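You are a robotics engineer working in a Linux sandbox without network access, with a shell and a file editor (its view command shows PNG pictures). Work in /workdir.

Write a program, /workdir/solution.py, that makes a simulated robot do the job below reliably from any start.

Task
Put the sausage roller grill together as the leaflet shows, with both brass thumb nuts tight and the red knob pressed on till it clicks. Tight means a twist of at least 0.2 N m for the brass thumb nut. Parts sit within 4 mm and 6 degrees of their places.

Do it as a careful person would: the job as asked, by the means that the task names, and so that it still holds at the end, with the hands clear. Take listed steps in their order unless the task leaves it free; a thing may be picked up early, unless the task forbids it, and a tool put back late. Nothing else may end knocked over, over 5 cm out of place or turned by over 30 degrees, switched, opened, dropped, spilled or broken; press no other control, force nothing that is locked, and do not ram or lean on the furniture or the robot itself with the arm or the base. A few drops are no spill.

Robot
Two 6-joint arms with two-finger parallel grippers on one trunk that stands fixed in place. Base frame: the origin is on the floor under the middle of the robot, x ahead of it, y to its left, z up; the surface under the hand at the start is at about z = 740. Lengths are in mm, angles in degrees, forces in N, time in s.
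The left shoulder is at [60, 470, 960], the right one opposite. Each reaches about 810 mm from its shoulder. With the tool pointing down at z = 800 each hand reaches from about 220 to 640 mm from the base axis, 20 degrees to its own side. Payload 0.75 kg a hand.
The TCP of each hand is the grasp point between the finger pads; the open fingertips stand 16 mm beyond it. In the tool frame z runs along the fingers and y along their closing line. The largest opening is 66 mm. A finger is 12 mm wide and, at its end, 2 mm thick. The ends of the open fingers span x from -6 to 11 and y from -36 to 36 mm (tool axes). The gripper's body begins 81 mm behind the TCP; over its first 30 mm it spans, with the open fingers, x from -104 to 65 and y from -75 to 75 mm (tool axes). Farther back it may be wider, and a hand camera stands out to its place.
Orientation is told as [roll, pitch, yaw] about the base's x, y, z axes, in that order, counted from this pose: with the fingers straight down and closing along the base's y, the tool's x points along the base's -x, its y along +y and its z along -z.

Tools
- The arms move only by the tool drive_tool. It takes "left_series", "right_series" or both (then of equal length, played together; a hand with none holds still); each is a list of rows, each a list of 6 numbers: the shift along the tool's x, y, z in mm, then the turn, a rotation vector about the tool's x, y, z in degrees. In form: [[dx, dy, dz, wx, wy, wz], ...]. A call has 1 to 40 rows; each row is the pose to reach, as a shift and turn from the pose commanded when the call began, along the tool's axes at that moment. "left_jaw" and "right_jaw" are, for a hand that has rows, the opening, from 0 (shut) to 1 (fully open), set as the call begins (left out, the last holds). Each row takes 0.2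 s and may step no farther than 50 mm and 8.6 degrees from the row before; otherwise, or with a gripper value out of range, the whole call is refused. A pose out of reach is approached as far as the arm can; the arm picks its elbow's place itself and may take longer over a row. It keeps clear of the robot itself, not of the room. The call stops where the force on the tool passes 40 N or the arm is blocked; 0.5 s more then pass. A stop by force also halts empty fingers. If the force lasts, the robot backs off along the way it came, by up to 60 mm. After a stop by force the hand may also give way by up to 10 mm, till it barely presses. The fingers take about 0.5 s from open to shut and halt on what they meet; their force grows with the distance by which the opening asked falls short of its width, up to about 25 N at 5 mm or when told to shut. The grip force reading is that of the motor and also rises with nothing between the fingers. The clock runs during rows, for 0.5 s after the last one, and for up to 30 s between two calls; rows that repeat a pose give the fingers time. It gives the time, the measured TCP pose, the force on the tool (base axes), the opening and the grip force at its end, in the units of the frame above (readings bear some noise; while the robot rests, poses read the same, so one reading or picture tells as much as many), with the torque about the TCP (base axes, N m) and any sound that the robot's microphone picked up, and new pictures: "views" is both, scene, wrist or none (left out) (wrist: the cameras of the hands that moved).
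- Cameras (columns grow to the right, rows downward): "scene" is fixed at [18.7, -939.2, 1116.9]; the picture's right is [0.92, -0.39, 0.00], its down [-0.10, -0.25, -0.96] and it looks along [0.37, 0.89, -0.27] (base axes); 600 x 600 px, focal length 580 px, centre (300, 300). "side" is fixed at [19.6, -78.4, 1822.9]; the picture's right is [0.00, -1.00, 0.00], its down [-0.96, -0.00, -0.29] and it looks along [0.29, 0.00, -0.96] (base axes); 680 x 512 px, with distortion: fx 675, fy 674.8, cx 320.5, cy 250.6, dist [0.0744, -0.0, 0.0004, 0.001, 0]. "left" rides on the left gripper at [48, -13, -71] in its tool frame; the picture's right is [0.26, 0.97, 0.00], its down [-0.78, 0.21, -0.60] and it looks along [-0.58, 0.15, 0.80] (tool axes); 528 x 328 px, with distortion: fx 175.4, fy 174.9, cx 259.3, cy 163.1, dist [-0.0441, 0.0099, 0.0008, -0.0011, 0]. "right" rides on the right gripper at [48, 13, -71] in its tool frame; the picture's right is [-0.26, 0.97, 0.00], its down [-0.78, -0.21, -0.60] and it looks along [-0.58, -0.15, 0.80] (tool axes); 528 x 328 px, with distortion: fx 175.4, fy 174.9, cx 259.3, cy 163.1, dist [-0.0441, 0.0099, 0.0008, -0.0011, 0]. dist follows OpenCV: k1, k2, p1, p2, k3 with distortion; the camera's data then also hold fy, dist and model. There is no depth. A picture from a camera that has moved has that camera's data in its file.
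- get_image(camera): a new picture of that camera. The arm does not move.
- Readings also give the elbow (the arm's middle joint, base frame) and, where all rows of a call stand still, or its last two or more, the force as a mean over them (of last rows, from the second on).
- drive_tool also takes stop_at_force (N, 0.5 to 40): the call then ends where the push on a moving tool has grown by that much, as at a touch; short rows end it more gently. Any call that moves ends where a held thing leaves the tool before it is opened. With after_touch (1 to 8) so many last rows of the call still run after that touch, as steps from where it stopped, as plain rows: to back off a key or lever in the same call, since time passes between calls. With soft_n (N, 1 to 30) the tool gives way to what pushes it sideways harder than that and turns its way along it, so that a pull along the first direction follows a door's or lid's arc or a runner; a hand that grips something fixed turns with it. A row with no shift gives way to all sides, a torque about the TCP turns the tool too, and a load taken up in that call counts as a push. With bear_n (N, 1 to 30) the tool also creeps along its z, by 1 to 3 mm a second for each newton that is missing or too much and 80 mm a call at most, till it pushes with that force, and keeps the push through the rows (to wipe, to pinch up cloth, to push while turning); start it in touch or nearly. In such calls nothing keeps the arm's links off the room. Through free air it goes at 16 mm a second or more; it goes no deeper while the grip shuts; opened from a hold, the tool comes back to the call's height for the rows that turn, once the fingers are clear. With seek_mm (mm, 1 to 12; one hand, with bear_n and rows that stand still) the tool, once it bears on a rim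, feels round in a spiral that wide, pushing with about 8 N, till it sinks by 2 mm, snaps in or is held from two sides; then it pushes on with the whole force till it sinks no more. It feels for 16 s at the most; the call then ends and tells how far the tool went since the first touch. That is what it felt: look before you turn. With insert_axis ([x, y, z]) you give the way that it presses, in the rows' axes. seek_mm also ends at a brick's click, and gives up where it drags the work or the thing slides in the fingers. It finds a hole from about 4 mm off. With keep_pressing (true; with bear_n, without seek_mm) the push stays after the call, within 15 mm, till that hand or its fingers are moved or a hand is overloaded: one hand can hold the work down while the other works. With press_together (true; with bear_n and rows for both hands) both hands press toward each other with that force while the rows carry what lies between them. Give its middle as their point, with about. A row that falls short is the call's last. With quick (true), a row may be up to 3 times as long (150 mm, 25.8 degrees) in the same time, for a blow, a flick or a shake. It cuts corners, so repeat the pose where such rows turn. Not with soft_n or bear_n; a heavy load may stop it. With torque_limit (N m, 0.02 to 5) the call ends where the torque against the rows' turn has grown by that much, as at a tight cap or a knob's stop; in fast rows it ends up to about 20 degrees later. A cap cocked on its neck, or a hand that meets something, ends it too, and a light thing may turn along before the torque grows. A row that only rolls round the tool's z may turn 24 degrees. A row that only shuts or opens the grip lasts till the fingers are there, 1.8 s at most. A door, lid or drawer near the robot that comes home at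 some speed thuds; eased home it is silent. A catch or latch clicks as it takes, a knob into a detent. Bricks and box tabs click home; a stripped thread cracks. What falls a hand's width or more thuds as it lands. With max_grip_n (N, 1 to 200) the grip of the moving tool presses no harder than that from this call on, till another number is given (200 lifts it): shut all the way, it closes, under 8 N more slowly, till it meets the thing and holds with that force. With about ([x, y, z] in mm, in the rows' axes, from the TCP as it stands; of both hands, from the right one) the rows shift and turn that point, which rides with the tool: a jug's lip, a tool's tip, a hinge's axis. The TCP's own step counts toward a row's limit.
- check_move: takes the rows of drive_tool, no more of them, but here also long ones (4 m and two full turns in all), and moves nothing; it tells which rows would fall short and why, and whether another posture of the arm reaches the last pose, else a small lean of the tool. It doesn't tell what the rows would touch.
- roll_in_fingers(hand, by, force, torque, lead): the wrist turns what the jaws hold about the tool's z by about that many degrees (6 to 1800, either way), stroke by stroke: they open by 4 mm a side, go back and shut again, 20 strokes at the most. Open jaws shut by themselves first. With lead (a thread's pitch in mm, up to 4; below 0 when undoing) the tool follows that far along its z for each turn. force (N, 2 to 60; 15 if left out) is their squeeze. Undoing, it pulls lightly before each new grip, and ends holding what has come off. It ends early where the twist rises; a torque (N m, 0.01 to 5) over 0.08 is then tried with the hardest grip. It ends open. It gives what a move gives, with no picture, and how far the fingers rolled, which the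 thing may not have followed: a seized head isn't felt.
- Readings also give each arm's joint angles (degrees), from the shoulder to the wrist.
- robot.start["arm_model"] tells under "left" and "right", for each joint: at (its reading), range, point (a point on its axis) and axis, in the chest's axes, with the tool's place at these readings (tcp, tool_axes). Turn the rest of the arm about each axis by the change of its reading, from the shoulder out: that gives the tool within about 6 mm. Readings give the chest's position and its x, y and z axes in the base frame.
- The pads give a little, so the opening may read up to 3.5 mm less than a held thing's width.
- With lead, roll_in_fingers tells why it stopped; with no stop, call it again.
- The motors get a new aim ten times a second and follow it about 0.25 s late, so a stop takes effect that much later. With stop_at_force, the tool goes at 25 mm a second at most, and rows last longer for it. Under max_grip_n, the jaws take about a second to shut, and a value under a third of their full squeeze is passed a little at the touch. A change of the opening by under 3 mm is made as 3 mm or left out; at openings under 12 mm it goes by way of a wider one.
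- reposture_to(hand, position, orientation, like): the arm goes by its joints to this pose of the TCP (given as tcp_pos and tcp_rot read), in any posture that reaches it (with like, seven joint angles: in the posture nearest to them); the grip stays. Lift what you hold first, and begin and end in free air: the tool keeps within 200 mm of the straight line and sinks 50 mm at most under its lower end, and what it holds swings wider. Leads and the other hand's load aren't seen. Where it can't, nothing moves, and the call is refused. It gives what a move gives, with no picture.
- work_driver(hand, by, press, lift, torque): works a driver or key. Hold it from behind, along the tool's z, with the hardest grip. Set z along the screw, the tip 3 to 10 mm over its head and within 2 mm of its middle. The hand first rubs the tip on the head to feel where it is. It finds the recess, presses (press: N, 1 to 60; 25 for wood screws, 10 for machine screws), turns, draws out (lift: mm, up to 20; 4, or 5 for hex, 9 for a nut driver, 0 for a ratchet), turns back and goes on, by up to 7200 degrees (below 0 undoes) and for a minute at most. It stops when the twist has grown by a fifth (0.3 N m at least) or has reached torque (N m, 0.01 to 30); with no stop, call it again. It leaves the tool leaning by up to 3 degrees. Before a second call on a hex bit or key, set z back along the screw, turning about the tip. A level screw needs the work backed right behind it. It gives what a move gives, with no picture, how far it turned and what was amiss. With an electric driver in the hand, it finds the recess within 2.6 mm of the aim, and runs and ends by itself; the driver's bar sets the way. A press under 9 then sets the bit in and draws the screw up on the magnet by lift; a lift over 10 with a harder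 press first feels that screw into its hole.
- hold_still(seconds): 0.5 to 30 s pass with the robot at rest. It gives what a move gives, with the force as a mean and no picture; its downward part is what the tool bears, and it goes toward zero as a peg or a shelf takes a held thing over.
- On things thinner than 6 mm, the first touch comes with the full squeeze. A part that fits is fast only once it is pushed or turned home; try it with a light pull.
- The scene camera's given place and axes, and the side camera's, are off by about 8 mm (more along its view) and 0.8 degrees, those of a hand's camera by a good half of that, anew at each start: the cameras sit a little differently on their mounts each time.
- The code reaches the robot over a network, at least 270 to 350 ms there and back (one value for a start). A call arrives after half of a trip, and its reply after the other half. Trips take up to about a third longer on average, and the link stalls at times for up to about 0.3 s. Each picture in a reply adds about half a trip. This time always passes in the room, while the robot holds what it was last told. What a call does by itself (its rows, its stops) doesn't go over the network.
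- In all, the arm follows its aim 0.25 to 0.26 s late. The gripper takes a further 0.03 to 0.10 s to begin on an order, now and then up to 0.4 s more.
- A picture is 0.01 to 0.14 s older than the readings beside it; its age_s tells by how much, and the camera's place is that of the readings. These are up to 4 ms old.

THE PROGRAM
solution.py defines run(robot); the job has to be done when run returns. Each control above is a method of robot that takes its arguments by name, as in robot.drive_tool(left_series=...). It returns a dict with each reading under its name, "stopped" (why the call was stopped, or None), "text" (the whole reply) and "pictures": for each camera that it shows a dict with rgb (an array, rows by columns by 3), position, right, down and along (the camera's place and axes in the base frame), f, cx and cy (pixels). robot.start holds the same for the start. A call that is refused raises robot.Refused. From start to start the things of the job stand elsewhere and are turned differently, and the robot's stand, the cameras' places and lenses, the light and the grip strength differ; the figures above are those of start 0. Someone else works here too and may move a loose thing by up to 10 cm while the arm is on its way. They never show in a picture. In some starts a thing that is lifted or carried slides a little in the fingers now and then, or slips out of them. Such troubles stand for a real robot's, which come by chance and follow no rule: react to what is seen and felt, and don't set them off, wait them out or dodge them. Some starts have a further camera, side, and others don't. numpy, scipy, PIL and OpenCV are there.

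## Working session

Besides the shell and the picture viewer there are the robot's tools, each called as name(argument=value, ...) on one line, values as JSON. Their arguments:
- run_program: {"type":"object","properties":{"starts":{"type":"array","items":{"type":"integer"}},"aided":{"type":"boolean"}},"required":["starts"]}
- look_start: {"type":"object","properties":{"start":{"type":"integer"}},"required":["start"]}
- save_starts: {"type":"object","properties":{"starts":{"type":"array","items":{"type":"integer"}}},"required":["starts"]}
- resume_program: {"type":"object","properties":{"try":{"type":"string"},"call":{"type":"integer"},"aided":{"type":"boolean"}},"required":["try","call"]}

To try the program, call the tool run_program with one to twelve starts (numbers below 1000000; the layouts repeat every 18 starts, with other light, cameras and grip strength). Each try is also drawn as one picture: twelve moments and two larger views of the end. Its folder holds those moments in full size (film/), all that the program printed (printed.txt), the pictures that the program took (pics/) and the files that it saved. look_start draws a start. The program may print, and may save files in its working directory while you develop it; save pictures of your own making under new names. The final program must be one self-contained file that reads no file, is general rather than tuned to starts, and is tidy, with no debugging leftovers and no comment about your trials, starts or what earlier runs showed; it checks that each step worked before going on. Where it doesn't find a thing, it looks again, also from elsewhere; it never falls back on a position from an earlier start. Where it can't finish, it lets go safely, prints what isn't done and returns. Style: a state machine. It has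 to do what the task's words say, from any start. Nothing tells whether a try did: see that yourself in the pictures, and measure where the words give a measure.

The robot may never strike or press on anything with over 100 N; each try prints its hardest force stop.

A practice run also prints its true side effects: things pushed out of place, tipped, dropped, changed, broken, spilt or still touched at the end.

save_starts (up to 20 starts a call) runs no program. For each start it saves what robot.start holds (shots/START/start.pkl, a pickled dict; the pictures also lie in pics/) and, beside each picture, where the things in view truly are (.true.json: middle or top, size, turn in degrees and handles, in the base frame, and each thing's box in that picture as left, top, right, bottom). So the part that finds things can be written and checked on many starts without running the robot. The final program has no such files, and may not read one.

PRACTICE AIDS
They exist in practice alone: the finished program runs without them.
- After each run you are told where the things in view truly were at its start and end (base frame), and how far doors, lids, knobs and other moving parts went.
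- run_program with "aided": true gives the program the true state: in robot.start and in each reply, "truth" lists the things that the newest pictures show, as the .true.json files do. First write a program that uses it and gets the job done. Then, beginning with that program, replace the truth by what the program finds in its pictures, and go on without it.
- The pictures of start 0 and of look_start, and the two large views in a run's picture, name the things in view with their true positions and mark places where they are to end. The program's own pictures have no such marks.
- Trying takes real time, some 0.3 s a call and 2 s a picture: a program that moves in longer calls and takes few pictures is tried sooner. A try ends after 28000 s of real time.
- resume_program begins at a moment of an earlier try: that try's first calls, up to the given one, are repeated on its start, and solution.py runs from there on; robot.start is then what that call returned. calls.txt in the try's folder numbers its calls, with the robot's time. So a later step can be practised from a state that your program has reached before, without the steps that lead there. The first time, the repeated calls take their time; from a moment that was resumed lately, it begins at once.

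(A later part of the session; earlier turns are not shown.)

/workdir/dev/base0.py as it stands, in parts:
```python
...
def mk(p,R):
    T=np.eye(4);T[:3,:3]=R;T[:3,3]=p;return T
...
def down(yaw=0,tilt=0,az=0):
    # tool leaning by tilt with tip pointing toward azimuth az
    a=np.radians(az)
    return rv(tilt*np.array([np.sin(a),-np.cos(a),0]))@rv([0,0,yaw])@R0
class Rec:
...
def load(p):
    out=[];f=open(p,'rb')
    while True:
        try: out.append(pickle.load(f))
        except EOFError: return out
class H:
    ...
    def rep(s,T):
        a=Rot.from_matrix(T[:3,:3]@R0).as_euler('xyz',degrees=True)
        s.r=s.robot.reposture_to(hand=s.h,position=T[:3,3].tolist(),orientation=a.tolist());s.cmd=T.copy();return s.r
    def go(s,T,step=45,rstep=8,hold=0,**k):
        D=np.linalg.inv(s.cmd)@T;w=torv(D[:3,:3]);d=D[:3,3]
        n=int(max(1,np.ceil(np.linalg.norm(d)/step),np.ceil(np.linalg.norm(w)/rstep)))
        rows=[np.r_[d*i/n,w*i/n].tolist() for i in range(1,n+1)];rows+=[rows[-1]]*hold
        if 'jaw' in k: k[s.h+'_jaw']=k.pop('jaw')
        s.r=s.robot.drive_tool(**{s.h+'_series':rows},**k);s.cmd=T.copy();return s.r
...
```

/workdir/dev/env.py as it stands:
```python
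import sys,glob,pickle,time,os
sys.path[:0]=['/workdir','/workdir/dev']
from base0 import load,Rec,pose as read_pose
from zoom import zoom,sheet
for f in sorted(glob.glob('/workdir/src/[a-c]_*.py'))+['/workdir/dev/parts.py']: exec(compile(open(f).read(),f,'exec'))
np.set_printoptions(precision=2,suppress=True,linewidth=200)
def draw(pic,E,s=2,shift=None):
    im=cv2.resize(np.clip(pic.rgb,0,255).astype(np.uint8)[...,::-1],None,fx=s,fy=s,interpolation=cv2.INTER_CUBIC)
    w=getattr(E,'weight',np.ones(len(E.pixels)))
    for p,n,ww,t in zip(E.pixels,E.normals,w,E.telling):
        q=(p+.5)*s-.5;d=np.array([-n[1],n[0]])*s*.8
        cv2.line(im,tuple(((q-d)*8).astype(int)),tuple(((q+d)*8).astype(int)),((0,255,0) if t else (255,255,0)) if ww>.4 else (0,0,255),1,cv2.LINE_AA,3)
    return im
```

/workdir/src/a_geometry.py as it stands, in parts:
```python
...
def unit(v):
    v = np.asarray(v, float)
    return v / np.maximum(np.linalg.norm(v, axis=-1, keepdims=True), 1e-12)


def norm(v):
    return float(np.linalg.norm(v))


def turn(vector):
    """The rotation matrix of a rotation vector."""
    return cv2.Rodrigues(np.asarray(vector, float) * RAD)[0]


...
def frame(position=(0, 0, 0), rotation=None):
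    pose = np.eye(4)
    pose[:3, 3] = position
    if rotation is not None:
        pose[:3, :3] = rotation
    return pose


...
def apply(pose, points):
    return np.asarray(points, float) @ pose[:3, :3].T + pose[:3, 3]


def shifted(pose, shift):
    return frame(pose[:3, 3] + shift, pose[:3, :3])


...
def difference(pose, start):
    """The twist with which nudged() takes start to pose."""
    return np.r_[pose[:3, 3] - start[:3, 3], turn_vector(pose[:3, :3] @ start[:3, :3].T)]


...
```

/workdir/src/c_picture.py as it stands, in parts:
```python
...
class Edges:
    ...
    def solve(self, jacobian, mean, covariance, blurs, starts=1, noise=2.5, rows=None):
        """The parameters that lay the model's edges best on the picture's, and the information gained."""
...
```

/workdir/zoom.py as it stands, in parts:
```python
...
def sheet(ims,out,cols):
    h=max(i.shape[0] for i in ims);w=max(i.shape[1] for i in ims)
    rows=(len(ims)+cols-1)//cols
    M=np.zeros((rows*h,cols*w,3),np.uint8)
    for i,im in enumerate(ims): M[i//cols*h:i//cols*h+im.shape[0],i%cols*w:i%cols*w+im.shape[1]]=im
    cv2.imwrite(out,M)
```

```bash
cd /workdir; cat dev/cal2.py; cat lst.py zoom.py mont.py; python3 lst.py 0; python3 lst.py 7; python3 -c "
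import pickle
d=pickle.load(open('shots/0/start.pkl','rb'))
import pprint
pprint.pprint(d['arm_model'],width=200)
print(d.keys())
"
```

```text
from cal1 import *
import json
D=pickle.load(open('/workdir/tmp/cal1.pkl','rb'))
L=load('/workdir/runs/004_start5/log.pkl');R=[r for n,k,r in L if 'right_series' in k][:9];r=R[0]
M=mount(inverse(read_pose(r,'right'))@Picture(r['pictures']['right']).given,[(Picture(r['pictures']['right']),r['right_gripper_width']) for r in R]);W=world(truth(5))
SH={k:b(G) for k,b in BUILD.items()}
for i,r in enumerate(R):
    p=Picture(r['pictures']['right']);T=read_pose(r,'right')
    for reach,sg,st in ((30,1,150),(10,.3,30),(4,.2,1)):
        E=Edges(p,T@M,[(SH[k],P) for k,P in W]+fingers(T,66),reach,range(len(W)))
        T=nudged(T,E.solve(-E.jacobian(T[:3,3]),np.zeros(6),np.diag(np.r_[8,8,8,3,3,3]**2*sg**2),np.geomspace(reach/4,.8,10),starts=st)[0])
    D.append(dict(s=5,h='right',i=i,r=r,M=M,T=T,W=W))
if os.path.exists('G.json'): G.update(json.load(open('G.json')))
use={'body':'W D zf zs zt tw yr zc xs zp zst zl tl lx ly sx sy zsp v0 vz0 vz1 l0 l1 lz0 lz1 slot pitch cx cz rs rp rsp rd a0 rl','pan':'pw px0 px1 ph hw hz0 hz1 hx','roller':'rr rb rc rce rpin rle','bar':'bw bh bhx bhr','nut':'nr nz nh nhr','knob':'kr kh','cradle':'cy0 cy1 cl ch ch2 cg cb cxx cxw cxh'}
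names=[(k,n) for k in use for n in use[k].split()];nG=len(names);G0=dict(G)
runs=sorted({d['s'] for d in D});Ws={s:[d['W'] for d in D if d['s']==s][0] for s in runs};W0={s:list(Ws[s]) for s in runs}
for d in D: d['W']=Ws[d['s']];d['p']=Picture(d['r']['pictures'][d['h']])
nO=14*3;cams=[(s,h) for s in runs for h in ('right','left')];n=nG+nO*len(runs)+3*len(cams);lens=np.zeros((len(cams),3))
for it,(reach,bl) in enumerate(((6,2),(5,1.5),(4,1.2),(3,1),(3,.8),(3,.7),(3,.7))):
    SH={k:b(G) for k,b in BUILD.items()};SP=[BUILD[k](dict(G,**{nm:G[nm]+1e-4})) for k,nm in names]
    Hs=np.zeros((n,n));b=np.zeros(n);res=[];back=[]
    for d in D:
        p,T,W=d['p'],d['T'],d['W'];C=T@d['M'];E=Edges(p,C,[(SH[k],P) for k,P in W]+fingers(T,d['r'][d['h']+'_gripper_width']),reach,range(len(W)),spacing=3)
        Jc=-E.jacobian(T[:3,3]);J=np.zeros((len(Jc),nG+nO+3))
        for o,(k,P) in enumerate(W):
            m=E.owner==o
            if not m.any(): continue
            if k!='board': J[m,nG+3*o:nG+3*o+3]=E.jacobian(P[:3,3])[m][:,[0,1,5]]
            eye=apply(inverse(P),C[:3,3]);base=SH[k].outline(eye)[0]
            for j,(kk,nm) in enumerate(names):
                if kk==k:
                    q=SP[j].outline(eye)[0]
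                    if len(q)==len(base): J[m,j]=((((q-base)[E.number[m]])@P[:3,:3].T)*1e4*E.gain[m]).sum(1)
        J[:,-3]=((E.pixels-p.centre)/175*E.normals).sum(1);J[:,-2:]=E.normals
        x,_=E.solve(Jc,np.zeros(6),np.diag(np.r_[3,3,3,1,1,1]**2.),[bl]*3)
        wt,off,_=E.weigh(Jc@x,bl);wt=wt*np.where(E.telling,1,.7);res+=list(off[wt>.5])
        A=np.linalg.inv((Jc.T*wt)@Jc+np.eye(6)*.01);B=(Jc.T*wt)@J;bc=Jc.T@(wt*off)
        ri=runs.index(d['s']);ci=cams.index((d['s'],d['h']));idx=np.r_[:nG,nG+nO*ri:nG+nO*ri+nO,n-3*len(cams)+3*ci+np.arange(3)]
        Hs[np.ix_(idx,idx)]+=(J.T*wt)@J-B.T@A@B;b[idx]+=J.T@(wt*off)-B.T@A@bc;back.append((A,B,bc,idx));d['E']=E
    cur=np.r_[[G[nm]-G0[nm] for k,nm in names],np.concatenate([np.r_[np.concatenate([difference(P,Q)[[0,1,5]] for (k,P),(_,Q) in zip(Ws[s],W0[s])]),np.zeros(nO-3*len(Ws[s]))] for s in runs]),lens.ravel()]
    pr=1/np.r_[[1]*nG,[.1,.1,.1]*(14*len(runs)),[.2,.2,.2]*len(cams)]**2
    x=np.linalg.solve(Hs+np.diag(pr),b-pr*cur)
    for j,(k,nm) in enumerate(names): G[nm]+=x[j]
    for ri,s in enumerate(runs):
        for o,(k,P) in enumerate(Ws[s]):
            e=x[nG+nO*ri+3*o:][:3];Ws[s][o]=(k,nudged(P,np.r_[e[:2],0,0,0,e[2]]))
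    dl=x[n-3*len(cams):].reshape(-1,3);lens+=dl
    for d,(A,B,bc,idx) in zip(D,back):
        d['T']=nudged(d['T'],A@(bc-B@x[idx]));e=dl[cams.index((d['s'],d['h']))];d['p'].focal+=e[0];d['p'].centre+=e[1:]
    print(it,np.std(res),len(res))
print({nm:round(float(G[nm]),1) for k,nm in names});print(lens.T)
print([(k,np.mean([difference(Ws[s][o][1],W0[s][o][1])[[0,1,5]] for s in runs[:1]],0).round(1).tolist()) for o,(k,P) in enumerate(Ws[1])])
json.dump(G,open('G.json','w'))
sheet([draw(d['p'],d['E'],1.8) for d in D if (d['s'],d['h'],d['i']) in ((5,'right',4),(5,'right',7),(23,'right',20),(23,'left',7))],'/workdir/tmp/a.png',2)
for d in D: d['q']=d['E'].weight.sum();del d['p'],d['E']
pickle.dump(D,open('/workdir/tmp/cal2.pkl','wb'))
import json,pickle,glob,sys
import numpy as np
def truth(i):
    T={}
    for f in glob.glob(f'/workdir/shots/{i}/pics/*.true.json'):
        for t in json.load(open(f))['things']:
            T[(t['name'],tuple(t['centre']))]=t
    return [T[k] for k in sorted(T)]
if __name__=='__main__':
  for i in map(int,sys.argv[1:]):
    d=pickle.load(open(f'/workdir/shots/{i}/start.pkl','rb'))
    P=d['pictures']
    print('---',i,d['left_tcp_pos'],d['right_tcp_pos'],d['chest position'],P['scene']['position'],P['scene']['f'],P['scene']['rgb'].shape,P['left']['f'],P['left']['rgb'].shape,'side' in P and (P['side']['position'],P['side']['f']))
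    for t in truth(i):
        if 'steel' in t['name'] or 'leaflet' in t['name']: continue
        print('   ',t['name'][-8:],[int(x) for x in t['centre']],int(t['yaw']),t['tilt'] or '',end=';')
    print([(t['centre'],t['yaw']) for t in truth(i) if 'steel' in t['name']][::4])
import cv2,numpy as np,sys
def zoom(im,box,s,grid=20,gam=1.0):
    if isinstance(im,str): im=cv2.imread(im)
    x0,y0,x1,y1=box
    M=np.float32([[s,0,-x0*s+0.0],[0,s,-y0*s+0.0]])
    o=cv2.warpAffine(im,M,(int((x1-x0)*s),int((y1-y0)*s)),flags=cv2.INTER_CUBIC)
    if gam!=1: o=(255*(o/255.)**gam).astype(np.uint8)
    if grid:
        for x in range((x0//grid+1)*grid,x1,grid):
            cv2.line(o,(int((x-x0)*s),0),(int((x-x0)*s),6),(0,255,255));cv2.putText(o,str(x),(int((x-x0)*s)-10,17),0,0.38,(0,255,255))
        for y in range((y0//grid+1)*grid,y1,grid):
            cv2.line(o,(0,int((y-y0)*s)),(6,int((y-y0)*s)),(0,255,255));cv2.putText(o,str(y),(8,int((y-y0)*s)+4),0,0.38,(0,255,255))
    return o
def sheet(ims,out,cols):
    h=max(i.shape[0] for i in ims);w=max(i.shape[1] for i in ims)
    rows=(len(ims)+cols-1)//cols
    M=np.zeros((rows*h,cols*w,3),np.uint8)
    for i,im in enumerate(ims): M[i//cols*h:i//cols*h+im.shape[0],i%cols*w:i%cols*w+im.shape[1]]=im
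    cv2.imwrite(out,M)
import sys,cv2,numpy as np
def mont(files,out,cols,scale=1.0,crop=None,labels=None):
    ims=[]
    for i,f in enumerate(files):
        im=cv2.imread(f) if isinstance(f,str) else f
        if im is None: im=np.zeros((10,10,3),np.uint8)
        if crop: im=im[crop[1]:crop[3],crop[0]:crop[2]]
        im=cv2.resize(im,None,fx=scale,fy=scale,interpolation=cv2.INTER_CUBIC if scale>1 else cv2.INTER_AREA)
        cv2.putText(im,str(labels[i] if labels else i),(3,14),0,0.5,(0,255,255),1)
        ims.append(im)
    h=max(i.shape[0] for i in ims);w=max(i.shape[1] for i in ims)
    rows=(len(ims)+cols-1)//cols
    M=np.zeros((rows*h,cols*w,3),np.uint8)
    for i,im in enumerate(ims):
        M[i//cols*h:i//cols*h+im.shape[0],i%cols*w:i%cols*w+im.shape[1]]=im
    cv2.imwrite(out,M)
--- 0 [314.1, 162.2, 1052.5] [324.6, -137.7, 1041.3] [0.1, 0.2, 960.1] [  18.7 -939.2 1116.9] 580.2 (600, 600, 3) 175.4 (328, 528, 3) (array([  19.6,  -78.4, 1822.9]), 675.0)
    eper bar [450, -462, 757] -90 ;    eper bar [450, -412, 757] -90 ;    ep board [410, -60, 746] -90 ;    humb nut [266, -227, 760] -48 ;    humb nut [272, -346, 760] 149 ;    ease pan [448, -295, 762] -90 ;    eat knob [293, -439, 763] -131 ;    r cradle [410, 215, 764] -90 ;    ill body [412, -67, 818] 167 ;[([295.0, 215.0, 774.0], -90.0), ([527.0, 215.0, 774.0], -90.0)]
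--- 7 [339.8, 91.9, 989.0] [314.4, -160.3, 1064.7] [0.1, 0.0, 960.2] [ -36.3 -837.7 1239.6] 603.2 (600, 600, 3) 175.4 (328, 528, 3) (array([ 259.2,  -58.8, 1848.8]), 501.9)
    eper bar [550, -412, 757] -90 ;    eper bar [560, -458, 757] -100 ;    ep board [510, -60, 746] -90 ;    humb nut [384, -515, 754] -1 90;    humb nut [400, -335, 760] -63 ;    ease pan [548, -295, 762] -90 ;    eat knob [412, -413, 763] 171 ;    r cradle [510, 215, 764] -90 ;    ill body [520, -61, 818] -90 ;[([395.0, 215.0, 774.0], -90.0), ([627.0, 215.0, 774.0], -90.0)]
{'left': {'at': [50.46, 8.21, 0.0, 81.04, -0.03, 91.52, 50.29],
          'axis': [[0.0, 0.0, -1.0], [0.7712, 0.6366, 0.0], [0.0, 0.0, 0.0], [0.7712, 0.6366, 0.0], [-0.6365, 0.7711, -0.013], [0.7712, 0.6366, 0.0005], [0.0082, -0.0108, 0.9999]],
          'point': [[60.0, 470.0, -48.0], [60.0, 470.0, 0.0], [60.0, 470.0, 0.0], [124.8, 391.5, 288.4], [252.1, 237.3, 291.0], [315.8, 160.2, 292.3], [314.9, 161.3, 187.6]],
          'range': [[-175.0, 175.0], [-104.0, 70.0], [0.0, 0.0], [2.0, 178.0], [-175.0, 175.0], [-105.0, 126.0], [-175.0, 175.0]],
          'slides': [False, False, False, False, False, False, False],
          'tcp': [314.2, 162.3, 92.6],
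          'tool_axes': [[-1.0, 0.0021, 0.0075], [0.0022, 0.9999, 0.0107], [-0.0075, 0.0108, -0.9999]]},
 'right': {'at': [51.42, 13.51, 0.0, 75.88, 0.14, 91.48, 51.08],
           'axis': [[0.0, 0.0, 1.0], [-0.7818, 0.6236, 0.0], [0.0, 0.0, 0.0], [-0.7818, 0.6236, 0.0], [0.6235, 0.7817, 0.0107], [-0.7818, 0.6236, 0.0024], [-0.0113, -0.0104, -0.9999]],
           'point': [[60.0, -470.0, -48.1], [60.0, -470.0, 0.0], [60.0, -470.0, 0.0], [139.8, -370.0, 277.8], [264.5, -213.6, 279.9], [326.9, -135.4, 281.0], [325.7, -136.5, 176.3]],
           'range': [[-175.0, 175.0], [-104.0, 70.0], [0.0, 0.0], [2.0, 178.0], [-175.0, 175.0], [-105.0, 126.0], [-175.0, 175.0]],
           'slides': [False, False, False, False, False, False, False],
           'tcp': [324.7, -137.5, 81.3],
           'tool_axes': [[-0.9999, -0.0052, 0.0106], [-0.0053, 0.9999, -0.0103], [-0.0106, -0.0104, -0.9999]]}}
dict_keys(['stopped', 'text', 't', 'left_tcp_pos', 'left_tcp_rot', 'left_contact_force', 'left_ft_torque', 'left_gripper_width', 'left_finger_force', 'left_joint angles', 'left_elbow', 'right_tcp_pos', 'right_tcp_rot', 'right_contact_force', 'right_ft_torque', 'right_gripper_width', 'right_finger_force', 'right_joint angles', 'right_elbow', 'chest position', 'chest axes', 'pictures', 'arm_model'])
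```

View /workdir/start0/pics/000_side.png

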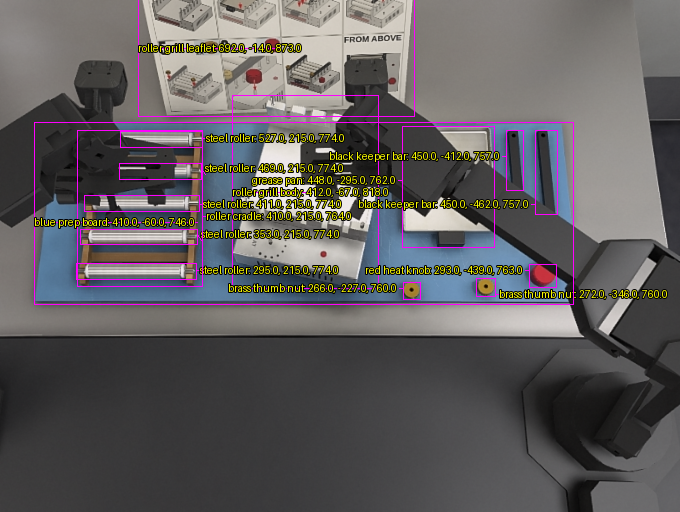

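View /workdir/start0/pics/000_scene.png

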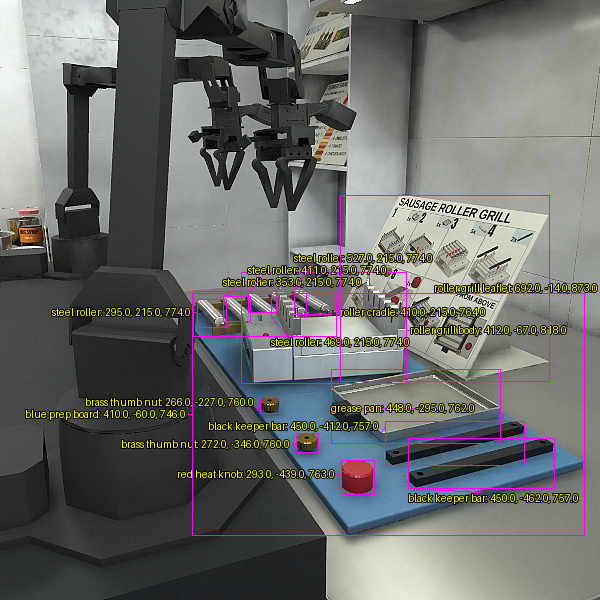

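```bash
cd /workdir/dev; export OMP_NUM_THREADS=1 OPENBLAS_NUM_THREADS=1
cat > kin.py <<'E'
from env import *
class Chain:
    def __init__(s,start,h):
        m=start['arm_model'][h];real=[i for i,a in enumerate(m['axis']) if norm(a)>.5];s.real=real
        chest=frame(start['chest position'],np.array(start['chest axes']).T)
        s.at=np.array(m['at'])[real];s.axes=unit(np.array(m['axis'])[real]@chest[:3,:3].T);s.points=apply(chest,np.array(m['point'])[real])
        u,_,v=np.linalg.svd(np.array(m['tool_axes']).T);s.tool=chest@frame(m['tcp'],u@v);s.range=np.array(m['range'])[real]
    def __call__(s,q):
        T=np.eye(4);P=[];A=[]
        for a,p,d in zip(s.axes,s.points,q-s.at):
            P.append(apply(T,p));A.append(T[:3,:3]@a);R=turn(a*d);T=T@frame(p-R@p,R)
        return np.array(P),np.array(A),T@s.tool
if __name__=='__main__':
    D=pickle.load(open('/workdir/tmp/cal2.pkl','rb'))
    starts={s:load(f'/workdir/runs/00{4 if s==5 else 5}_start{s}/log.pkl')[0][2] for s in (1,5,6,15,23)}
    for d in D:
        c=Chain(starts[d['s']],d['h']);q=np.array(d['r'][d['h']+'_joint angles'])[c.real];d['qj']=q;d['P'],d['A'],d['Tk']=c(q);d['T0']=read_pose(d['r'],d['h'])
    print(np.std([difference(d['Tk'],d['T0']) for d in D],0),np.mean([difference(d['Tk'],d['T0']) for d in D],0))
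    for d in D: d['r']={k:v for k,v in d['r'].items() if k!='pictures'}
    pickle.dump(D,open('/workdir/tmp/cal3.pkl','wb'))
    for d in D:
        if d['s']==6:
            J=np.c_[np.cross(d['A'],d['T0'][:3,3]-d['P'])*RAD,d['A']].T
            e=difference(d['T'],d['T0']);print(d['h'][0],d['i'],d['qj'].round(),e,np.linalg.solve(J,e),round(d['q']))
E
python3 kin.py
```

```text
[0.28 0.27 0.29 0.04 0.05 0.05] [-0.03 -0.    0.03 -0.    0.    0.01]
r 0 [ 12.  -3. 108.   3.  91.  12.] [-0.97 -3.46  2.14 -1.28  1.53  2.38] [ 0.38  0.81 -1.06 -1.44  2.1  -1.59] 552
r 1 [ 23.  16.  79.   8. 104.  23.] [ 3.1  -4.6   2.   -1.36  1.73  2.26] [-0.12  1.83 -2.66 -1.28  3.24 -1.95] 607
r 2 [ 37.  41.  39.  13. 117.  41.] [ 3.6  -4.96  1.38 -1.65  1.08  2.06] [-0.2   2.92 -5.29 -0.93  4.65 -1.47] 994
r 3 [53. 39. 46.  0. 97. 52.] [ 3.95 -6.12  0.6  -2.18  0.51  1.85] [-0.37  1.55 -2.83 -1.    3.34 -2.29] 1211
r 4 [53. 39. 54.  0. 89. 52.] [ 3.91 -5.78  0.77 -2.16  0.38  2.09] [-0.3   1.25 -2.32 -1.11  3.03 -2.31] 1177
r 5 [53. 38. 47.  0. 97. 52.] [ 4.15 -6.01  0.58 -2.18  0.5   1.89] [-0.37  1.58 -2.89 -1.02  3.35 -2.34] 1202
r 6 [53. 38. 46.  0. 98.  8.] [ 3.86 -6.06  0.04 -2.22  0.22  1.9 ] [-0.26  1.37 -2.42 -1.25  2.95 -2.3 ] 880
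r 7 [ 53.  38.  45.   0.  98. -37.] [ 4.16 -5.3   0.64 -2.32  0.3   1.81] [-0.25  1.82 -3.34 -1.22  3.55 -2.19] 840
r 8 [ 53.  38.  45.   0.  98. -82.] [ 3.16 -5.46  0.16 -2.17  0.05  1.75] [-0.14  1.23 -2.21 -1.33  2.73 -2.03] 736
r 9 [53. 38. 45.  0. 98. 52.] [ 3.84 -5.99  0.64 -2.25  0.43  1.76] [-0.32  1.58 -2.91 -1.07  3.38 -2.2 ] 1210
r 10 [ 53.  38.  46.   0.  97. 112.] [ 3.77 -5.87  0.78 -2.09  0.41  1.82] [-0.34  1.43 -2.65 -1.    3.14 -2.26] 669
r 11 [ 45.  22.  82.  -0.  78. 105.] [ 3.76 -5.71  0.83 -2.05  0.99  2.31] [-0.47  1.15 -1.93 -0.87  2.92 -2.58] 718
r 12 [45. 22. 82.  0. 78. 45.] [ 3.21 -5.52  0.45 -2.21  0.74  2.3 ] [-0.28  1.08 -1.75 -1.16  2.76 -2.3 ] 923
r 13 [37. 38. 54.  0. 89. 38.] [ 2.35 -4.44  0.39 -2.22  0.83  2.01] [-0.04  1.71 -3.08 -1.3   3.39 -2.01] 918
r 14 [45. 35. 65. -0. 58. 45.] [ 2.27 -4.63 -2.53 -2.66  0.02  2.22] [-0.2   1.03 -1.8  -0.93  2.68 -2.46] 799
r 15 [58. 33. 69.  2. 51. 57.] [ 4.04 -5.1  -2.6  -2.51 -0.32  2.12] [-0.51  0.85 -1.59 -0.36  2.76 -2.78] 927
r 16 [ 36.  15. 104.  52.  46. -87.] [-2.01 -0.09 -2.52 -1.22 -0.35  3.37] [-0.07  0.97 -1.56 -2.05  2.55 -0.95] 491
r 17 [ 34.  10. 100.   0.  73. -56.] [ 2.84 -4.63 -0.01 -2.04  1.27  2.47] [-0.25  1.33 -1.79 -1.12  2.66 -2.36] 668
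r 18 [ 27.  15. 110.  -0.  55. -63.] [ 1.16 -3.41  0.76 -1.79  1.64  2.79] [-0.07  1.06 -1.83 -1.07  3.03 -2.24] 657
r 19 [ 27.  16. 111.   0.  54.  26.] [ 0.74 -3.31  0.97 -1.93  1.32  2.74] [ 0.12  0.87 -1.58 -1.43  2.76 -1.77] 477
r 20 [ 27.  20. 112.   0.  48.  26.] [ 0.91 -3.36  1.1  -1.68  1.41  2.8 ] [-0.05  0.75 -1.57 -1.2   2.83 -2.04] 399
r 21 [ 27.  17. 111.   0.  54.  26.] [ 1.   -3.16  1.   -1.94  1.45  2.69] [ 0.13  0.97 -1.74 -1.45  2.94 -1.67] 456
r 22 [  8.  15. 120.   0.  46.   8.] [-0.38 -1.64  1.47 -1.18  2.    2.97] [ 0.3   0.78 -1.63 -1.34  3.   -1.72] 467
r 23 [ 7. 28. 97.  0. 56.  7.] [ 7.13  0.96 -3.02 -3.94  2.74  2.59] [ 1.66  3.17 -4.95 -4.35  4.98  1.58] 372
r 24 [ 11.  17. 116.   5.  72.   9.] [ 0.78 -2.65  3.64 -1.03  2.34  2.87] [ 0.53  1.24 -2.08 -1.69  3.42 -1.09] 414
r 25 [ 20.  -8. 150. -30.  18.  47.] [ 1.98 -2.85 -0.65 -3.08  1.37  2.4 ] [ 0.33  0.98 -1.44 -0.49  2.78 -2.74] 437
r 26 [ 15. -14. 117.  -0.  77.  15.] [ 0.48 -2.82  0.83 -2.08  1.69  2.24] [ 0.58  1.35 -1.43 -1.65  2.24 -1.29] 718
l 0 [ 10. -10. 115.   2.  91.  10.] [-1.2   2.27  0.04 -0.68  0.38  1.02] [-1.05 -0.14  0.21  0.7   0.2  -0.22] 425
l 1 [ 23.  17.  79.   8. 104.  23.] [ 0.97  2.21  1.53 -0.35  0.82  0.84] [-0.71  0.33 -0.6   0.69  0.87  0.19] 744
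l 2 [43. 22. 72.  0. 87. 43.] [0.41 0.65 0.85 0.04 0.79 1.08] [-0.32  0.4  -0.78  0.53  0.98  0.72] 1072
l 3 [53. 37. 47.  0. 97. 53.] [0.74 1.62 0.97 0.07 0.8  0.89] [-0.4   0.36 -0.81  0.61  0.99  0.54] 1094
l 4 [ 53.  38.  46.   0.  97. -37.] [ 0.14  1.22  1.11 -0.29  0.93  0.85] [-0.44  0.13 -0.43  0.93  0.64  0.51] 934
l 5 [ 41.  20.  96.  49.  44. -79.] [ 0.8   0.36  2.42 -0.79  1.38  0.75] [-0.46  0.01 -0.12  1.25  0.72  0.3 ] 763
l 6 [ 35.  18.  86.   0.  76. -55.] [-0.27  0.97  0.82 -0.53  0.85  1.07] [-0.51  0.06 -0.25  0.96  0.57  0.32] 1282
l 7 [ 35.  26.  96.   0.  59. -55.] [ 0.39  1.3   0.77 -0.46  1.14  1.14] [-0.64  0.23 -0.56  1.21  1.   -0.12] 1184
l 8 [ 33.  31.  89. -15.  45. -48.] [ 0.21  2.2  -0.42 -0.68  0.61  1.34] [-0.46  0.02 -0.1   0.99  0.29  0.32] 694
l 9 [ 36.  28.  95.   0.  60. 125.] [1.91 1.28 0.97 0.   1.81 1.48] [-0.77  0.87 -1.7   1.25  2.31  0.03] 670
l 10 [35. 23. 93.  0. 66. 35.] [0.92 0.55 1.1  0.02 1.01 1.21] [-0.41  0.49 -1.01  0.66  1.36  0.51] 785
```

```bash
cd /workdir/dev; export OMP_NUM_THREADS=1 OPENBLAS_NUM_THREADS=1
cat > em.py <<'E'
from env import *
D=[d for d in pickle.load(open('/workdir/tmp/cal3.pkl','rb')) if d['s']!=5 and d['q']>380 and not(d['h']=='right' and d['i']==23)]
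def cols(d,kinds):
    P,A,T=d['P'],d['A'],d['T0'];p=T[:3,3]
    J=np.c_[np.cross(A,p-P)*RAD,A].T;out=[];sg=[]
    wr=P[4];el=P[2];sh=P[1]
    masses=[((sh+el)/2,.8,1),((el+wr)/2,.7,2),((wr+p)/2,1.0,4)]
    tau=np.array([sum(m*np.cross(c-P[j],-Z)@A[j] for c,m,k in masses if k>=j or (k==2 and j==2)) for j in range(6)])*9.81e-3
    for k in kinds:
        if k=='off': out.append(J);sg+=[2]*6
        if k=='base': out.append(np.r_[np.c_[np.eye(3),np.cross(np.eye(3),p-sh).T*RAD],np.c_[np.zeros((3,3)),np.eye(3)]]);sg+=[3,3,3,.5,.5,.5]
        if k=='baset': out.append(np.r_[np.eye(3),np.zeros((3,3))]);sg+=[3,3,3]
        if k=='tool': out.append(np.kron(np.eye(2),T[:3,:3]));sg+=[1,1,1,.5,.5,.5]
        if k=='grav': out.append((J*tau)[:,1:5]);sg+=[.2,.3,1,1]
        if k=='len': out.append(np.r_[np.c_[unit(el-sh),unit(wr-el)],np.zeros((3,2))]);sg+=[2,2]
        if k=='gain': out.append(J*(d['qj']-[35,20,85,0,75,0])/100);sg+=[1]*6
        if k=='sin': out+= [J*np.sin(d['qj']*RAD),J*np.cos(d['qj']*RAD)];sg+=[1]*12
    return np.concatenate(out,1),np.array(sg,float)
W=1/np.array([.6,.6,.5,.15,.15,.15])
for kinds in (['off'],['off','tool'],['off','baset'],['off','base'],['off','grav'],['off','len'],['off','gain'],['off','sin'],['off','tool','base'],['off','tool','grav'],['off','tool','base','grav'],['off','tool','base','grav','len'],['off','tool','base','grav','len','gain']):
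    res=[];X_=[]
    for s in (1,6,15,23):
        for h in ('right','left'):
            S=[d for d in D if d['s']==s and d['h']==h];Js=[cols(d,kinds)[0] for d in S];sg=cols(S[0],kinds)[1]
            es=[difference(d['T'],d['T0']) for d in S]
            A=np.concatenate([J*W[:,None] for J in Js]);b=np.concatenate([e*W for e in es])
            H=A.T@A+np.diag(1/sg**2);x=np.linalg.solve(H,A.T@b);X_.append(x)
            for J,e in zip(Js,es):
                a=J*W[:,None];xl=np.linalg.solve(H-a.T@a,A.T@b-a.T@(e*W));res.append(e-J@xl)
    print(kinds,np.std(res,0),1.48*np.median(np.abs(res),0))
    if kinds in (['off','tool','base','grav'],['off','tool','base','grav','len','gain']): print(np.array(X_).round(1))
E
python3 em.py
```

```text
['off'] [1.38 1.26 1.08 0.28 0.25 0.14] [1.33 1.23 1.   0.25 0.22 0.1 ]
['off', 'tool'] [1.26 1.2  1.01 0.26 0.23 0.11] [1.04 1.03 0.85 0.2  0.2  0.09]
['off', 'baset'] [0.68 0.94 0.69 0.25 0.23 0.12] [0.62 0.74 0.5  0.22 0.22 0.09]
['off', 'base'] [0.63 0.79 0.49 0.2  0.22 0.09] [0.54 0.76 0.36 0.15 0.17 0.07]
['off', 'grav'] [1.32 1.32 0.95 0.3  0.26 0.14] [1.36 1.27 0.62 0.26 0.23 0.1 ]
['off', 'len'] [0.89 1.37 0.83 0.27 0.24 0.13] [0.89 1.25 0.62 0.22 0.23 0.1 ]
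['off', 'gain'] [0.91 1.11 0.96 0.29 0.27 0.21] [0.85 1.06 0.64 0.27 0.22 0.17]
['off', 'sin'] [1.03 1.12 0.96 0.32 0.3  0.24] [0.79 1.15 0.72 0.28 0.26 0.18]
['off', 'tool', 'base'] [0.61 0.81 0.51 0.18 0.2  0.09] [0.5  0.64 0.43 0.15 0.19 0.06]
['off', 'tool', 'grav'] [1.17 1.19 0.82 0.28 0.25 0.12] [0.96 1.05 0.58 0.19 0.21 0.1 ]
['off', 'tool', 'base', 'grav'] [0.63 0.81 0.51 0.18 0.2  0.1 ] [0.5  0.67 0.38 0.14 0.19 0.06]
[[ 0.4  0.2 -0.8 -1.8 -0.7  2.7 -0.6 -0.2  0.   0.1  0.   0.2 -6.1  0.7  1.4 -0.2  0.5  0.  -0.   0.   0.2  0.1]
 [-0.6  0.6 -0.3  1.6 -1.   0.3 -0.1 -0.4  0.  -0.2 -0.3 -0.  -4.3  0.7  2.  -0.2 -0.4  0.   0.   0.   0.3  0.2]
 [ 0.2 -0.3 -0.2 -1.3  1.9 -1.6 -0.2 -0.1 -1.   0.   0.1 -0.1  5.9  1.4  0.5 -0.2  0.5  0.  -0.   0.1  0.  -0.3]
 [-0.3  0.3 -0.2  0.6  0.8  0.6 -0.2 -0.3  0.3 -0.2 -0.2 -0.   1.9  0.6  0.2 -0.5 -0.2  0.   0.  -0.   0.1  0.1]
 [ 1.7  0.1  0.2 -6.  -0.9  1.7 -0.2  0.1 -0.7 -0.   0.   0.1 -1.4  5.8  0.3 -0.7 -0.3  0.1  0.  -0.  -0.1 -0. ]
 [-1.4  1.3 -0.7  4.4  0.1 -1.2 -0.8 -0.2 -0.7 -0.2 -0.   0.1 -1.2  4.5  0.9 -0.2 -0.6  0.1 -0.   0.1  0.5 -0.1]
 [ 0.3 -0.  -0.6 -1.5  1.6 -2.  -0.3  0.3 -0.6  0.1  0.2 -0.1  3.2  2.1 -0.1 -0.5  0.5  0.  -0.   0.1 -0.3 -0.3]
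 [ 0.5  1.  -0.6 -2.1  1.4  3.7 -0.  -0.1 -0.9 -0.  -0.2 -0.2  2.6 -1.5  0.9  0.2 -0.3 -0.  -0.   0.  -0.3 -0.1]]
['off', 'tool', 'base', 'grav', 'len'] [0.6  0.7  0.54 0.18 0.2  0.1 ] [0.49 0.46 0.37 0.14 0.19 0.06]
['off', 'tool', 'base', 'grav', 'len', 'gain'] [0.62 0.69 0.52 0.19 0.19 0.12] [0.48 0.51 0.38 0.13 0.18 0.07]
[[ 0.5  0.3 -0.9 -1.8 -0.6  2.8 -0.6 -0.3 -0.2  0.1  0.   0.2 -4.9  1.5  1.7 -0.2  0.5  0.  -0.   0.  -0.1 -0.1 -1.  -1.4  0.  -0.   0.1 -0.4 -0.2 -0. ]
 [-0.7  0.4 -0.3  1.5 -0.9  0.2 -0.1 -0.4 -0.  -0.2 -0.3 -0.  -3.6 -0.3  0.1 -0.2 -0.3  0.   0.   0.1  0.1 -0.   0.9 -1.   0.7  0.2  0.2 -0.2 -0.2 -0. ]
 [ 0.3 -0.3 -0.3 -1.3  2.  -1.6 -0.2 -0.2 -1.1  0.1  0.1 -0.1  6.9  1.7  0.4 -0.2  0.4  0.   0.   0.   0.4 -0.3 -0.5 -1.4 -0.  -0.1  0.3  0.3  0.  -0. ]
 [-0.3 -0.2  0.   0.7  0.8  0.6 -0.2 -0.4  0.2 -0.3 -0.2 -0.   1.9  1.1 -2.8 -0.5 -0.1  0.   0.   0.   0.  -0.1  2.8  0.5  0.7 -0.2 -0.1  0.1 -0.4  0.1]
 [ 1.7  0.2  0.1 -6.  -0.8  1.7 -0.2 -0.  -0.8  0.   0.   0.1 -0.6  6.   0.9 -0.7 -0.3  0.1  0.  -0.1  0.2  0.  -0.8 -1.3 -0.2 -0.1  0.3  0.2  0.1 -0.1]
 [-1.4  1.  -0.7  4.3  0.1 -1.2 -0.8 -0.2 -0.7 -0.2 -0.   0.1 -0.5  3.9  0.3 -0.3 -0.6  0.1 -0.   0.1  0.1 -0.4  0.1 -0.7  0.4 -0.2  0.  -0.3 -0.3  0.1]
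 [ 0.3  0.5 -0.8 -1.5  1.5 -2.  -0.3  0.2 -0.7  0.1  0.2 -0.1  3.9  2.4  1.5 -0.6  0.4  0.  -0.1  0.1 -0.2 -0.4 -1.4 -1.1 -0.3  0.3  0.1  0.  -0.1  0. ]
 [ 0.4  1.  -0.3 -2.1  1.4  3.7  0.  -0.1 -0.9 -0.  -0.2 -0.2  1.7 -1.4 -0.3  0.2 -0.2 -0.  -0.1  0.  -0.2 -0.4  1.2  1.3  0.2  0.  -0.5  0.  -0.3 -0.1]]
```

```bash
cd /workdir/dev; export OMP_NUM_THREADS=1 OPENBLAS_NUM_THREADS=1
cat >> kin.py <<'E'
E
cat > fr.py <<'E'
from kin import *
def ik(c,T,q):
    q=q.copy()
    for _ in range(30):
        P,A,K=c(q);J=np.c_[np.cross(A,K[:3,3]-P)*RAD,A].T;e=difference(T,K)
        q+=np.clip(np.linalg.solve(J.T@J+1e-3*np.eye(6),J.T@e),-10,10)
    return q
def replay(path,h):
    L=load(path);c=Chain(L[0][2],h);cmd=read_pose(L[0][2],h);prev=None;out=[]
    for n,k,r in L[1:]:
        if n=='reposture_to' and k['hand']==h:
            cmd=frame(k['position'],Rotation.from_euler('xyz',k['orientation'],degrees=True).as_matrix()@DOWN)
        elif h+'_series' in k:
            row=np.array(k[h+'_series'][-1]);cmd=cmd@frame(row[:3],turn(row[3:]))
        else: continue
        q=np.array(r[h+'_joint angles'])[c.real];q=ik(c,read_pose(r,h),q);qc=ik(c,cmd,q)
        out.append((n,k,r,cmd,q,qc))
    return out
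if __name__=='__main__':
    prev=None
    for n,k,r,cmd,q,qc in replay(sys.argv[1],'right'):
        print(n[:3],q.round().astype(int),'mv',''.join('+' if x>.05 else '-' if x<-.05 else '0' for x in (q-prev if prev is not None else q*0)),qc-q,difference(read_pose(r,'right'),cmd)[:3].round(1),r['right_contact_force'],r['stopped'] or '');prev=q
E
python3 fr.py ../runs/005_start6/log.pkl
```

```text
rep [ 13  -3 108   3  91  12] mv 000000 [-0.23 -1.29 -0.01  0.25  0.02 -0.24] [ 0.7  0.4 -6.4] [6.6, 1.7, 0.4] 
dri [ 13  -3 108   3  91  12] mv 0-+00- [-0.21 -1.23 -0.08  0.21  0.04 -0.03] [ 0.4  0.4 -6.4] [6.3, 0.5, 1.2] 
dri [ 13  -3 108   3  91  12] mv 00+000 [-0.22 -1.2  -0.14  0.21  0.06 -0.04] [ 0.2  0.4 -6.5] [8.1, 1.2, 1.1] 
dri [ 13  -3 108   3  91  12] mv 000000 [-0.21 -1.15 -0.16  0.21  0.03 -0.03] [ 0.   0.3 -6.3] [6.3, 1.4, -1.0] 
dri [ 12  -3 108   3  91  12] mv --++-- [-0.15 -1.09 -0.28  0.13  0.12  0.03] [-0.3  0.2 -6.6] [7.5, 1.6, 1.2] 
dri [ 12  -3 108   3  91  12] mv 000000 [-0.13 -1.07 -0.3   0.14  0.12  0.05] [-0.4  0.1 -6.6] [5.1, 0.9, 0.4] 
dri [ 12  -3 108   3  91  12] mv 0-+0-0 [-0.12 -0.98 -0.39  0.16  0.21  0.06] [-0.5 -0.1 -6.6] [5.4, 1.4, 0.4] 
dri [ 23  17  79   8 104  23] mv ++-+++ [-0.03  0.16 -1.56  0.09  0.49  0.18] [-4.  -1.7 -5.9] [-7.9, -4.3, -3.1] 
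dri [ 37  41  39  13 116  41] mv ++-+++ [ 0.01 -0.12 -1.34  0.25  0.44  0.42] [-0.8 -1.4 -7.2] [-11.4, -8.2, -4.7] 
dri [53 39 46  0 97 52] mv +-+--+ [ 0.08 -1.35 -1.05 -0.19  0.36  0.48] [ -0.6  -0.9 -17.9] [8.2, 11.0, 3.4] 
dri [53 39 54  0 89 52] mv 0-+0-+ [ 0.11 -1.89 -0.42 -0.17 -0.1   0.34] [ -1.   -2.  -19.5] [10.2, 13.5, 1.0] 
dri [53 38 47  0 97 52] mv 0--0++ [ 0.08 -0.81 -1.74 -0.12  0.57  0.18] [ -1.4  -2.3 -16.4] [-1.9, -3.7, -4.4] 
dri [53 38 46  0 97  8] mv 0---+- [ 0.09 -0.74 -0.86 -0.03 -0.02 -0.41] [ -0.7  -2.1 -11.2] [-6.7, -7.6, -4.8] 
dri [ 53  38  45   0  97 -37] mv 0--0-- [ 0.11 -0.68 -0.46 -0.08  0.09 -0.41] [ 0.2 -0.9 -8.7] [-8.6, -10.7, -2.8] 
dri [ 53  39  45   0  98 -82] mv 0+-++- [ 0.13 -0.84 -0.19 -0.17 -0.16 -0.4 ] [ 0.1 -0.8 -8.7] [-4.5, -3.9, -2.0] 
dri [53 38 45  0 97 52] mv +0+--+ [ 0.03 -0.81 -0.47  0.06  0.06  0.44] [-0.  -0.8 -9.9] [3.0, 3.7, 1.7] 
dri [ 53  39  46   0  97 112] mv 0++00+ [ 0.03 -0.9  -0.67  0.11  0.    0.24] [ -0.3  -1.5 -11.7] [-5.9, -7.6, -3.4] 
dri [ 45  22  82   0  78 105] mv --+--- [-0.06 -1.92 -0.09  0.18 -0.01 -0.21] [ -0.4  -0.6 -15.6] [7.9, 8.2, 0.1] 
dri [45 22 82  0 78 45] mv 00+++- [-0.04 -1.86 -0.18 -0.08 -0.01 -0.1 ] [ -1.2  -0.4 -15.6] [5.5, 6.4, -1.6] 
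dri [37 38 54  0 89 37] mv -+-++- [-0.13 -0.73 -0.33 -0.15  0.05 -0.22] [-1.9  0.7 -8.5] [-10.2, -8.8, -3.2] 
dri [45 35 65  0 58 45] mv +-+--+ [-0.37 -2.36  0.04  0.2  -0.19 -0.49] [ -3.    1.6 -24.5] [9.6, 10.5, 0.5] 
dri [58 33 69  2 51 57] mv +-++-+ [-0.34 -2.04 -0.13  0.05 -0.67 -0.06] [ -4.6  -0.7 -23.4] [4.0, 7.2, -1.6] 
dri [ 36  15 104  52  46 -87] mv --++-- [-0.15 -1.55 -0.2   0.12  0.21  0.08] [ -1.2   0.  -14.2] [4.4, 4.6, -2.7] 
dri [ 34  10 100   0  73 -56] mv ----++ [ 0.24 -1.54 -0.71 -0.05  0.23  0.33] [ -1.7  -2.9 -13.9] [-0.2, -0.9, -3.8] 
dri [ 27  15 110   0  55 -63] mv -++--- [-0.27 -0.21  0.    0.16 -0.19 -0.46] [-1.5  0.7 -1.4] [1.2, 0.9, 2.9] 
dri [ 27  16 111   0  55  26] mv -+++-+ [-0.1  -0.36 -0.31  0.    0.    0.2 ] [-2.7 -0.6 -3.7] [-0.6, -0.1, 1.2] 
dri [ 27  20 112   0  48  26] mv 0++0-0 [-0.09 -0.27  0.    0.    0.05  0.21] [-0.7  0.3 -1.8] [0.7, 0.4, 2.9] 
dri [ 27  17 111   0  54  26] mv 0--0+0 [-0.09 -1.53 -0.99  0.01  0.51  0.22] [ -7.1  -2.9 -14.2] [1.3, 0.9, -5.1] 
dri [  8  15 120   0  46   8] mv --++-- [ 0.26 -1.9   0.31 -0.14  0.18  0.16] [ -1.4  -1.4 -10.2] [6.2, 0.5, -2.3] 
dri [ 7 28 97  0 56  7] mv -+-0+- [-0.53 -0.34 -1.11 -0.14  0.56 -0.55] [-6.5  3.7 -7.4] [-8.1, -0.4, 1.0] 
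dri [ 11  17 116   5  72   9] mv +-++++ [ 0.16 -1.32  0.01  0.35  0.24  0.06] [-1.4 -2.3 -6.8] [6.4, 1.6, -4.3] 
dri [ 20  -8 150 -29  17  47] mv +-+--+ [ 0.36 -1.08  0.14 -0.91 -0.19  1.07] [-1.6 -1.9 -5. ] [5.7, 1.3, -1.7] 
dri [ 15 -14 117   0  77  15] mv ---++- [-0.23 -0.02 -0.71  0.04  0.1  -0.34] [-3.1  0.2 -3.7] [-5.0, -0.8, -3.4] 
```

```bash
cd /workdir; cat > solution.py <<'E'
import sys;sys.path.insert(0,'/workdir/dev')
from fr import *
from base0 import H,mk,down
def run(robot):
    robot=Rec(robot)
    R=H(robot,'right');c=Chain(robot.start,'right')
    T=mk([470,-230,930],down(0));R.rep(T)
    q0=ik(c,T,np.array(R.r['right_joint angles'])[c.real])
    tri=[.25,.5,.75,1,1.25,1.5,1.25,1,.75,.5,.25,0,-.25,-.5,-.75,-1,-1.25,-1.5,-1.25,-1,-.75,-.5,-.25,0,0,0]
    for j,a in ((0,.6),(1,1.3),(2,1.3),(3,.6),(4,.6),(5,.6)):
        for t in tri:
            q=q0.copy();q[j]+=a*t;R.go(c(q)[2])
    R.r=robot.hold_still(seconds=10);R.go(R.cmd)
    R.go(shifted(T,[0,0,30]));R.go(R.cmd);R.go(R.cmd);R.r=robot.hold_still(seconds=10);R.go(R.cmd)
    R.go(T);R.go(R.cmd);R.go(R.cmd);R.r=robot.hold_still(seconds=10);R.go(R.cmd)
E
```

```text
(no output)
```

run_program(starts=[6])

```text
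start 6: the program ran to its end; ended at 216 s after 169 calls; force stops 0; side effects: none; picture: runs/006_start6/film.png
truly, at the start (base frame, mm): roller grill body middle [468.0, -72.0, 818.0], turned -90.0 degrees; grease pan middle [498.0, -295.0, 762.0], turned -90.0 degrees; steel roller middle [345.0, 215.0, 774.0], turned -90.0 degrees; steel roller middle [403.0, 215.0, 774.0], turned -90.0 degrees; steel roller middle [461.0, 215.0, 774.0], turned -90.0 degrees; steel roller middle [519.0, 215.0, 774.0], turned -90.0 degrees; steel roller middle [577.0, 215.0, 774.0], turned -90.0 degrees; black keeper bar middle [500.0, -412.0, 757.0], turned -90.0 degrees; black keeper bar middle [500.0, -462.0, 757.0], turned -90.0 degrees; brass thumb nut middle [322.0, -138.0, 760.0], turned -174.0 degrees; brass thumb nut middle [341.0, -343.0, 760.0], turned -19.0 degrees; red heat knob middle [345.0, -438.0, 763.0], turned 130.0 degrees; blue prep board middle [460.0, -60.0, 746.0], turned -90.0 degrees; roller cradle middle [460.0, 215.0, 764.0], turned -90.0 degrees
truly, at the end (base frame, mm): roller grill body middle [468.0, -72.0, 818.0], turned -90.0 degrees; grease pan middle [498.0, -295.0, 762.0], turned -90.0 degrees; steel roller middle [345.0, 215.0, 774.0], turned -90.0 degrees; steel roller middle [403.0, 215.0, 774.0], turned -90.0 degrees; steel roller middle [461.0, 215.0, 774.0], turned -90.0 degrees; steel roller middle [519.0, 215.0, 774.0], turned -90.0 degrees; steel roller middle [577.0, 215.0, 774.0], turned -90.0 degrees; black keeper bar middle [500.0, -412.0, 757.0], turned -90.0 degrees; black keeper bar middle [500.0, -462.0, 757.0], turned -90.0 degrees; brass thumb nut middle [322.0, -138.0, 760.0], turned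 -174.0 degrees; brass thumb nut middle [341.0, -343.0, 760.0], turned -19.0 degrees; red heat knob middle [345.0, -438.0, 763.0], turned 130.0 degrees; blue prep board middle [460.0, -60.0, 746.0], turned -90.0 degrees; roller cradle middle [460.0, 215.0, 764.0], turned -90.0 degrees; roller grill leaflet middle [766.0, 19.0, 873.0], turned -93.0 degrees
```

```bash
cd /workdir/dev; export OMP_NUM_THREADS=1 OPENBLAS_NUM_THREADS=1
cat > plot.py <<'E'
import numpy as np,cv2
def plot(series,w=420,h=260,title=''):
    im=np.full((h,w,3),255,np.uint8);A=np.concatenate([np.c_[x,y] for x,y in series]);lo,hi=A.min(0),A.max(0);hi=np.maximum(hi,lo+1e-6)
    f=lambda x,y:np.c_[40+(np.array(x)-lo[0])/(hi[0]-lo[0])*(w-50),h-20-(np.array(y)-lo[1])/(hi[1]-lo[1])*(h-40)].astype(int)
    for (x,y),c in zip(series,[(200,0,0),(0,0,220),(0,150,0),(0,140,200),(150,0,150),(0,0,0)]*3):
        p=f(x,y);cv2.polylines(im,[p],False,c,1,cv2.LINE_AA)
        for q in p: cv2.circle(im,tuple(q),2,c,-1)
    for t,p in ((f'{lo[1]:.2f}',(0,h-20)),(f'{hi[1]:.2f}',(0,24)),(f'{lo[0]:.2f}',(35,h-5)),(f'{hi[0]:.2f}',(w-50,h-5)),(title,(120,12))): cv2.putText(im,t,p,0,.4,(0,0,0))
    return im
E
cat > t2.py <<'E'
from fr import *
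from plot import plot
O=replay('../runs/006_start6/log.pkl','right');q0=O[0][5];ims=[]
for j in range(6):
    S=O[1+26*j:27+26*j];ims.append(plot([([o[5][j]-q0[j] for o in S],[o[4][j]-q0[j] for o in S])],title=f'J{j}'))
sheet(ims,'../tmp/a.png',3)
for n,k,r,cmd,q,qc in O[:2]+O[-11:]: print(r['t'],qc-q,difference(read_pose(r,'right'),cmd)[:3].round(1),r['right_contact_force'])
E
python3 t2.py
```

```text
1.4 [ 0.31 -0.15 -0.25 -0.21  0.06  0.17] [ 0.  -2.2 -2.5] [1.2, -0.1, 2.9]
2.5 [ 0.26 -0.2  -0.44 -0.17  0.16  0.15] [-0.7 -2.2 -3.9] [1.1, 0.7, 2.6]
172.1 [-0.04 -0.64 -0.42 -0.08 -0.28  0.39] [-3.2 -1.2 -7.4] [-1.5, -0.3, -0.8]
173.2 [-0.04 -0.64 -0.42 -0.08 -0.28  0.39] [-3.2 -1.2 -7.4] [-1.4, -1.0, 0.3]
185.2 [-0.02 -0.69 -0.32 -0.08 -0.33  0.31] [-2.9 -1.2 -7.3] [-1.3, -0.8, 0.1]
186.3 [-0.02 -1.86 -0.9  -0.13 -0.05  0.34] [ -4.2  -1.8 -19.9] [1.1, 0.8, -3.7]
187.4 [-0.03 -1.85 -0.72 -0.13 -0.25  0.32] [ -4.1  -1.6 -18.9] [1.6, 1.4, -5.5]
188.5 [-0.04 -1.79 -0.74 -0.08 -0.2   0.3 ] [ -4.   -1.6 -18.5] [1.1, 0.7, -3.8]
200.5 [-0.01 -1.48 -0.58 -0.1  -0.3   0.33] [ -3.5  -1.6 -15.2] [4.6, 2.3, -1.9]
201.6 [ 0.02 -0.27  0.22 -0.11 -0.93  0.35] [-2.1 -1.  -1.1] [1.9, 0.9, 2.8]
202.7 [ 0.04 -0.21  0.   -0.14 -0.64  0.37] [-2.1 -1.  -1.7] [1.7, 0.5, 2.9]
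203.8 [ 0.02 -0.29  0.09 -0.11 -0.78  0.35] [-2.2 -1.1 -1.9] [1.1, 0.4, 2.6]
215.8 [ 0.01 -0.4  -0.12 -0.12 -0.68  0.24] [-2.9 -1.3 -3.9] [-0.3, -0.6, 1.7]
```

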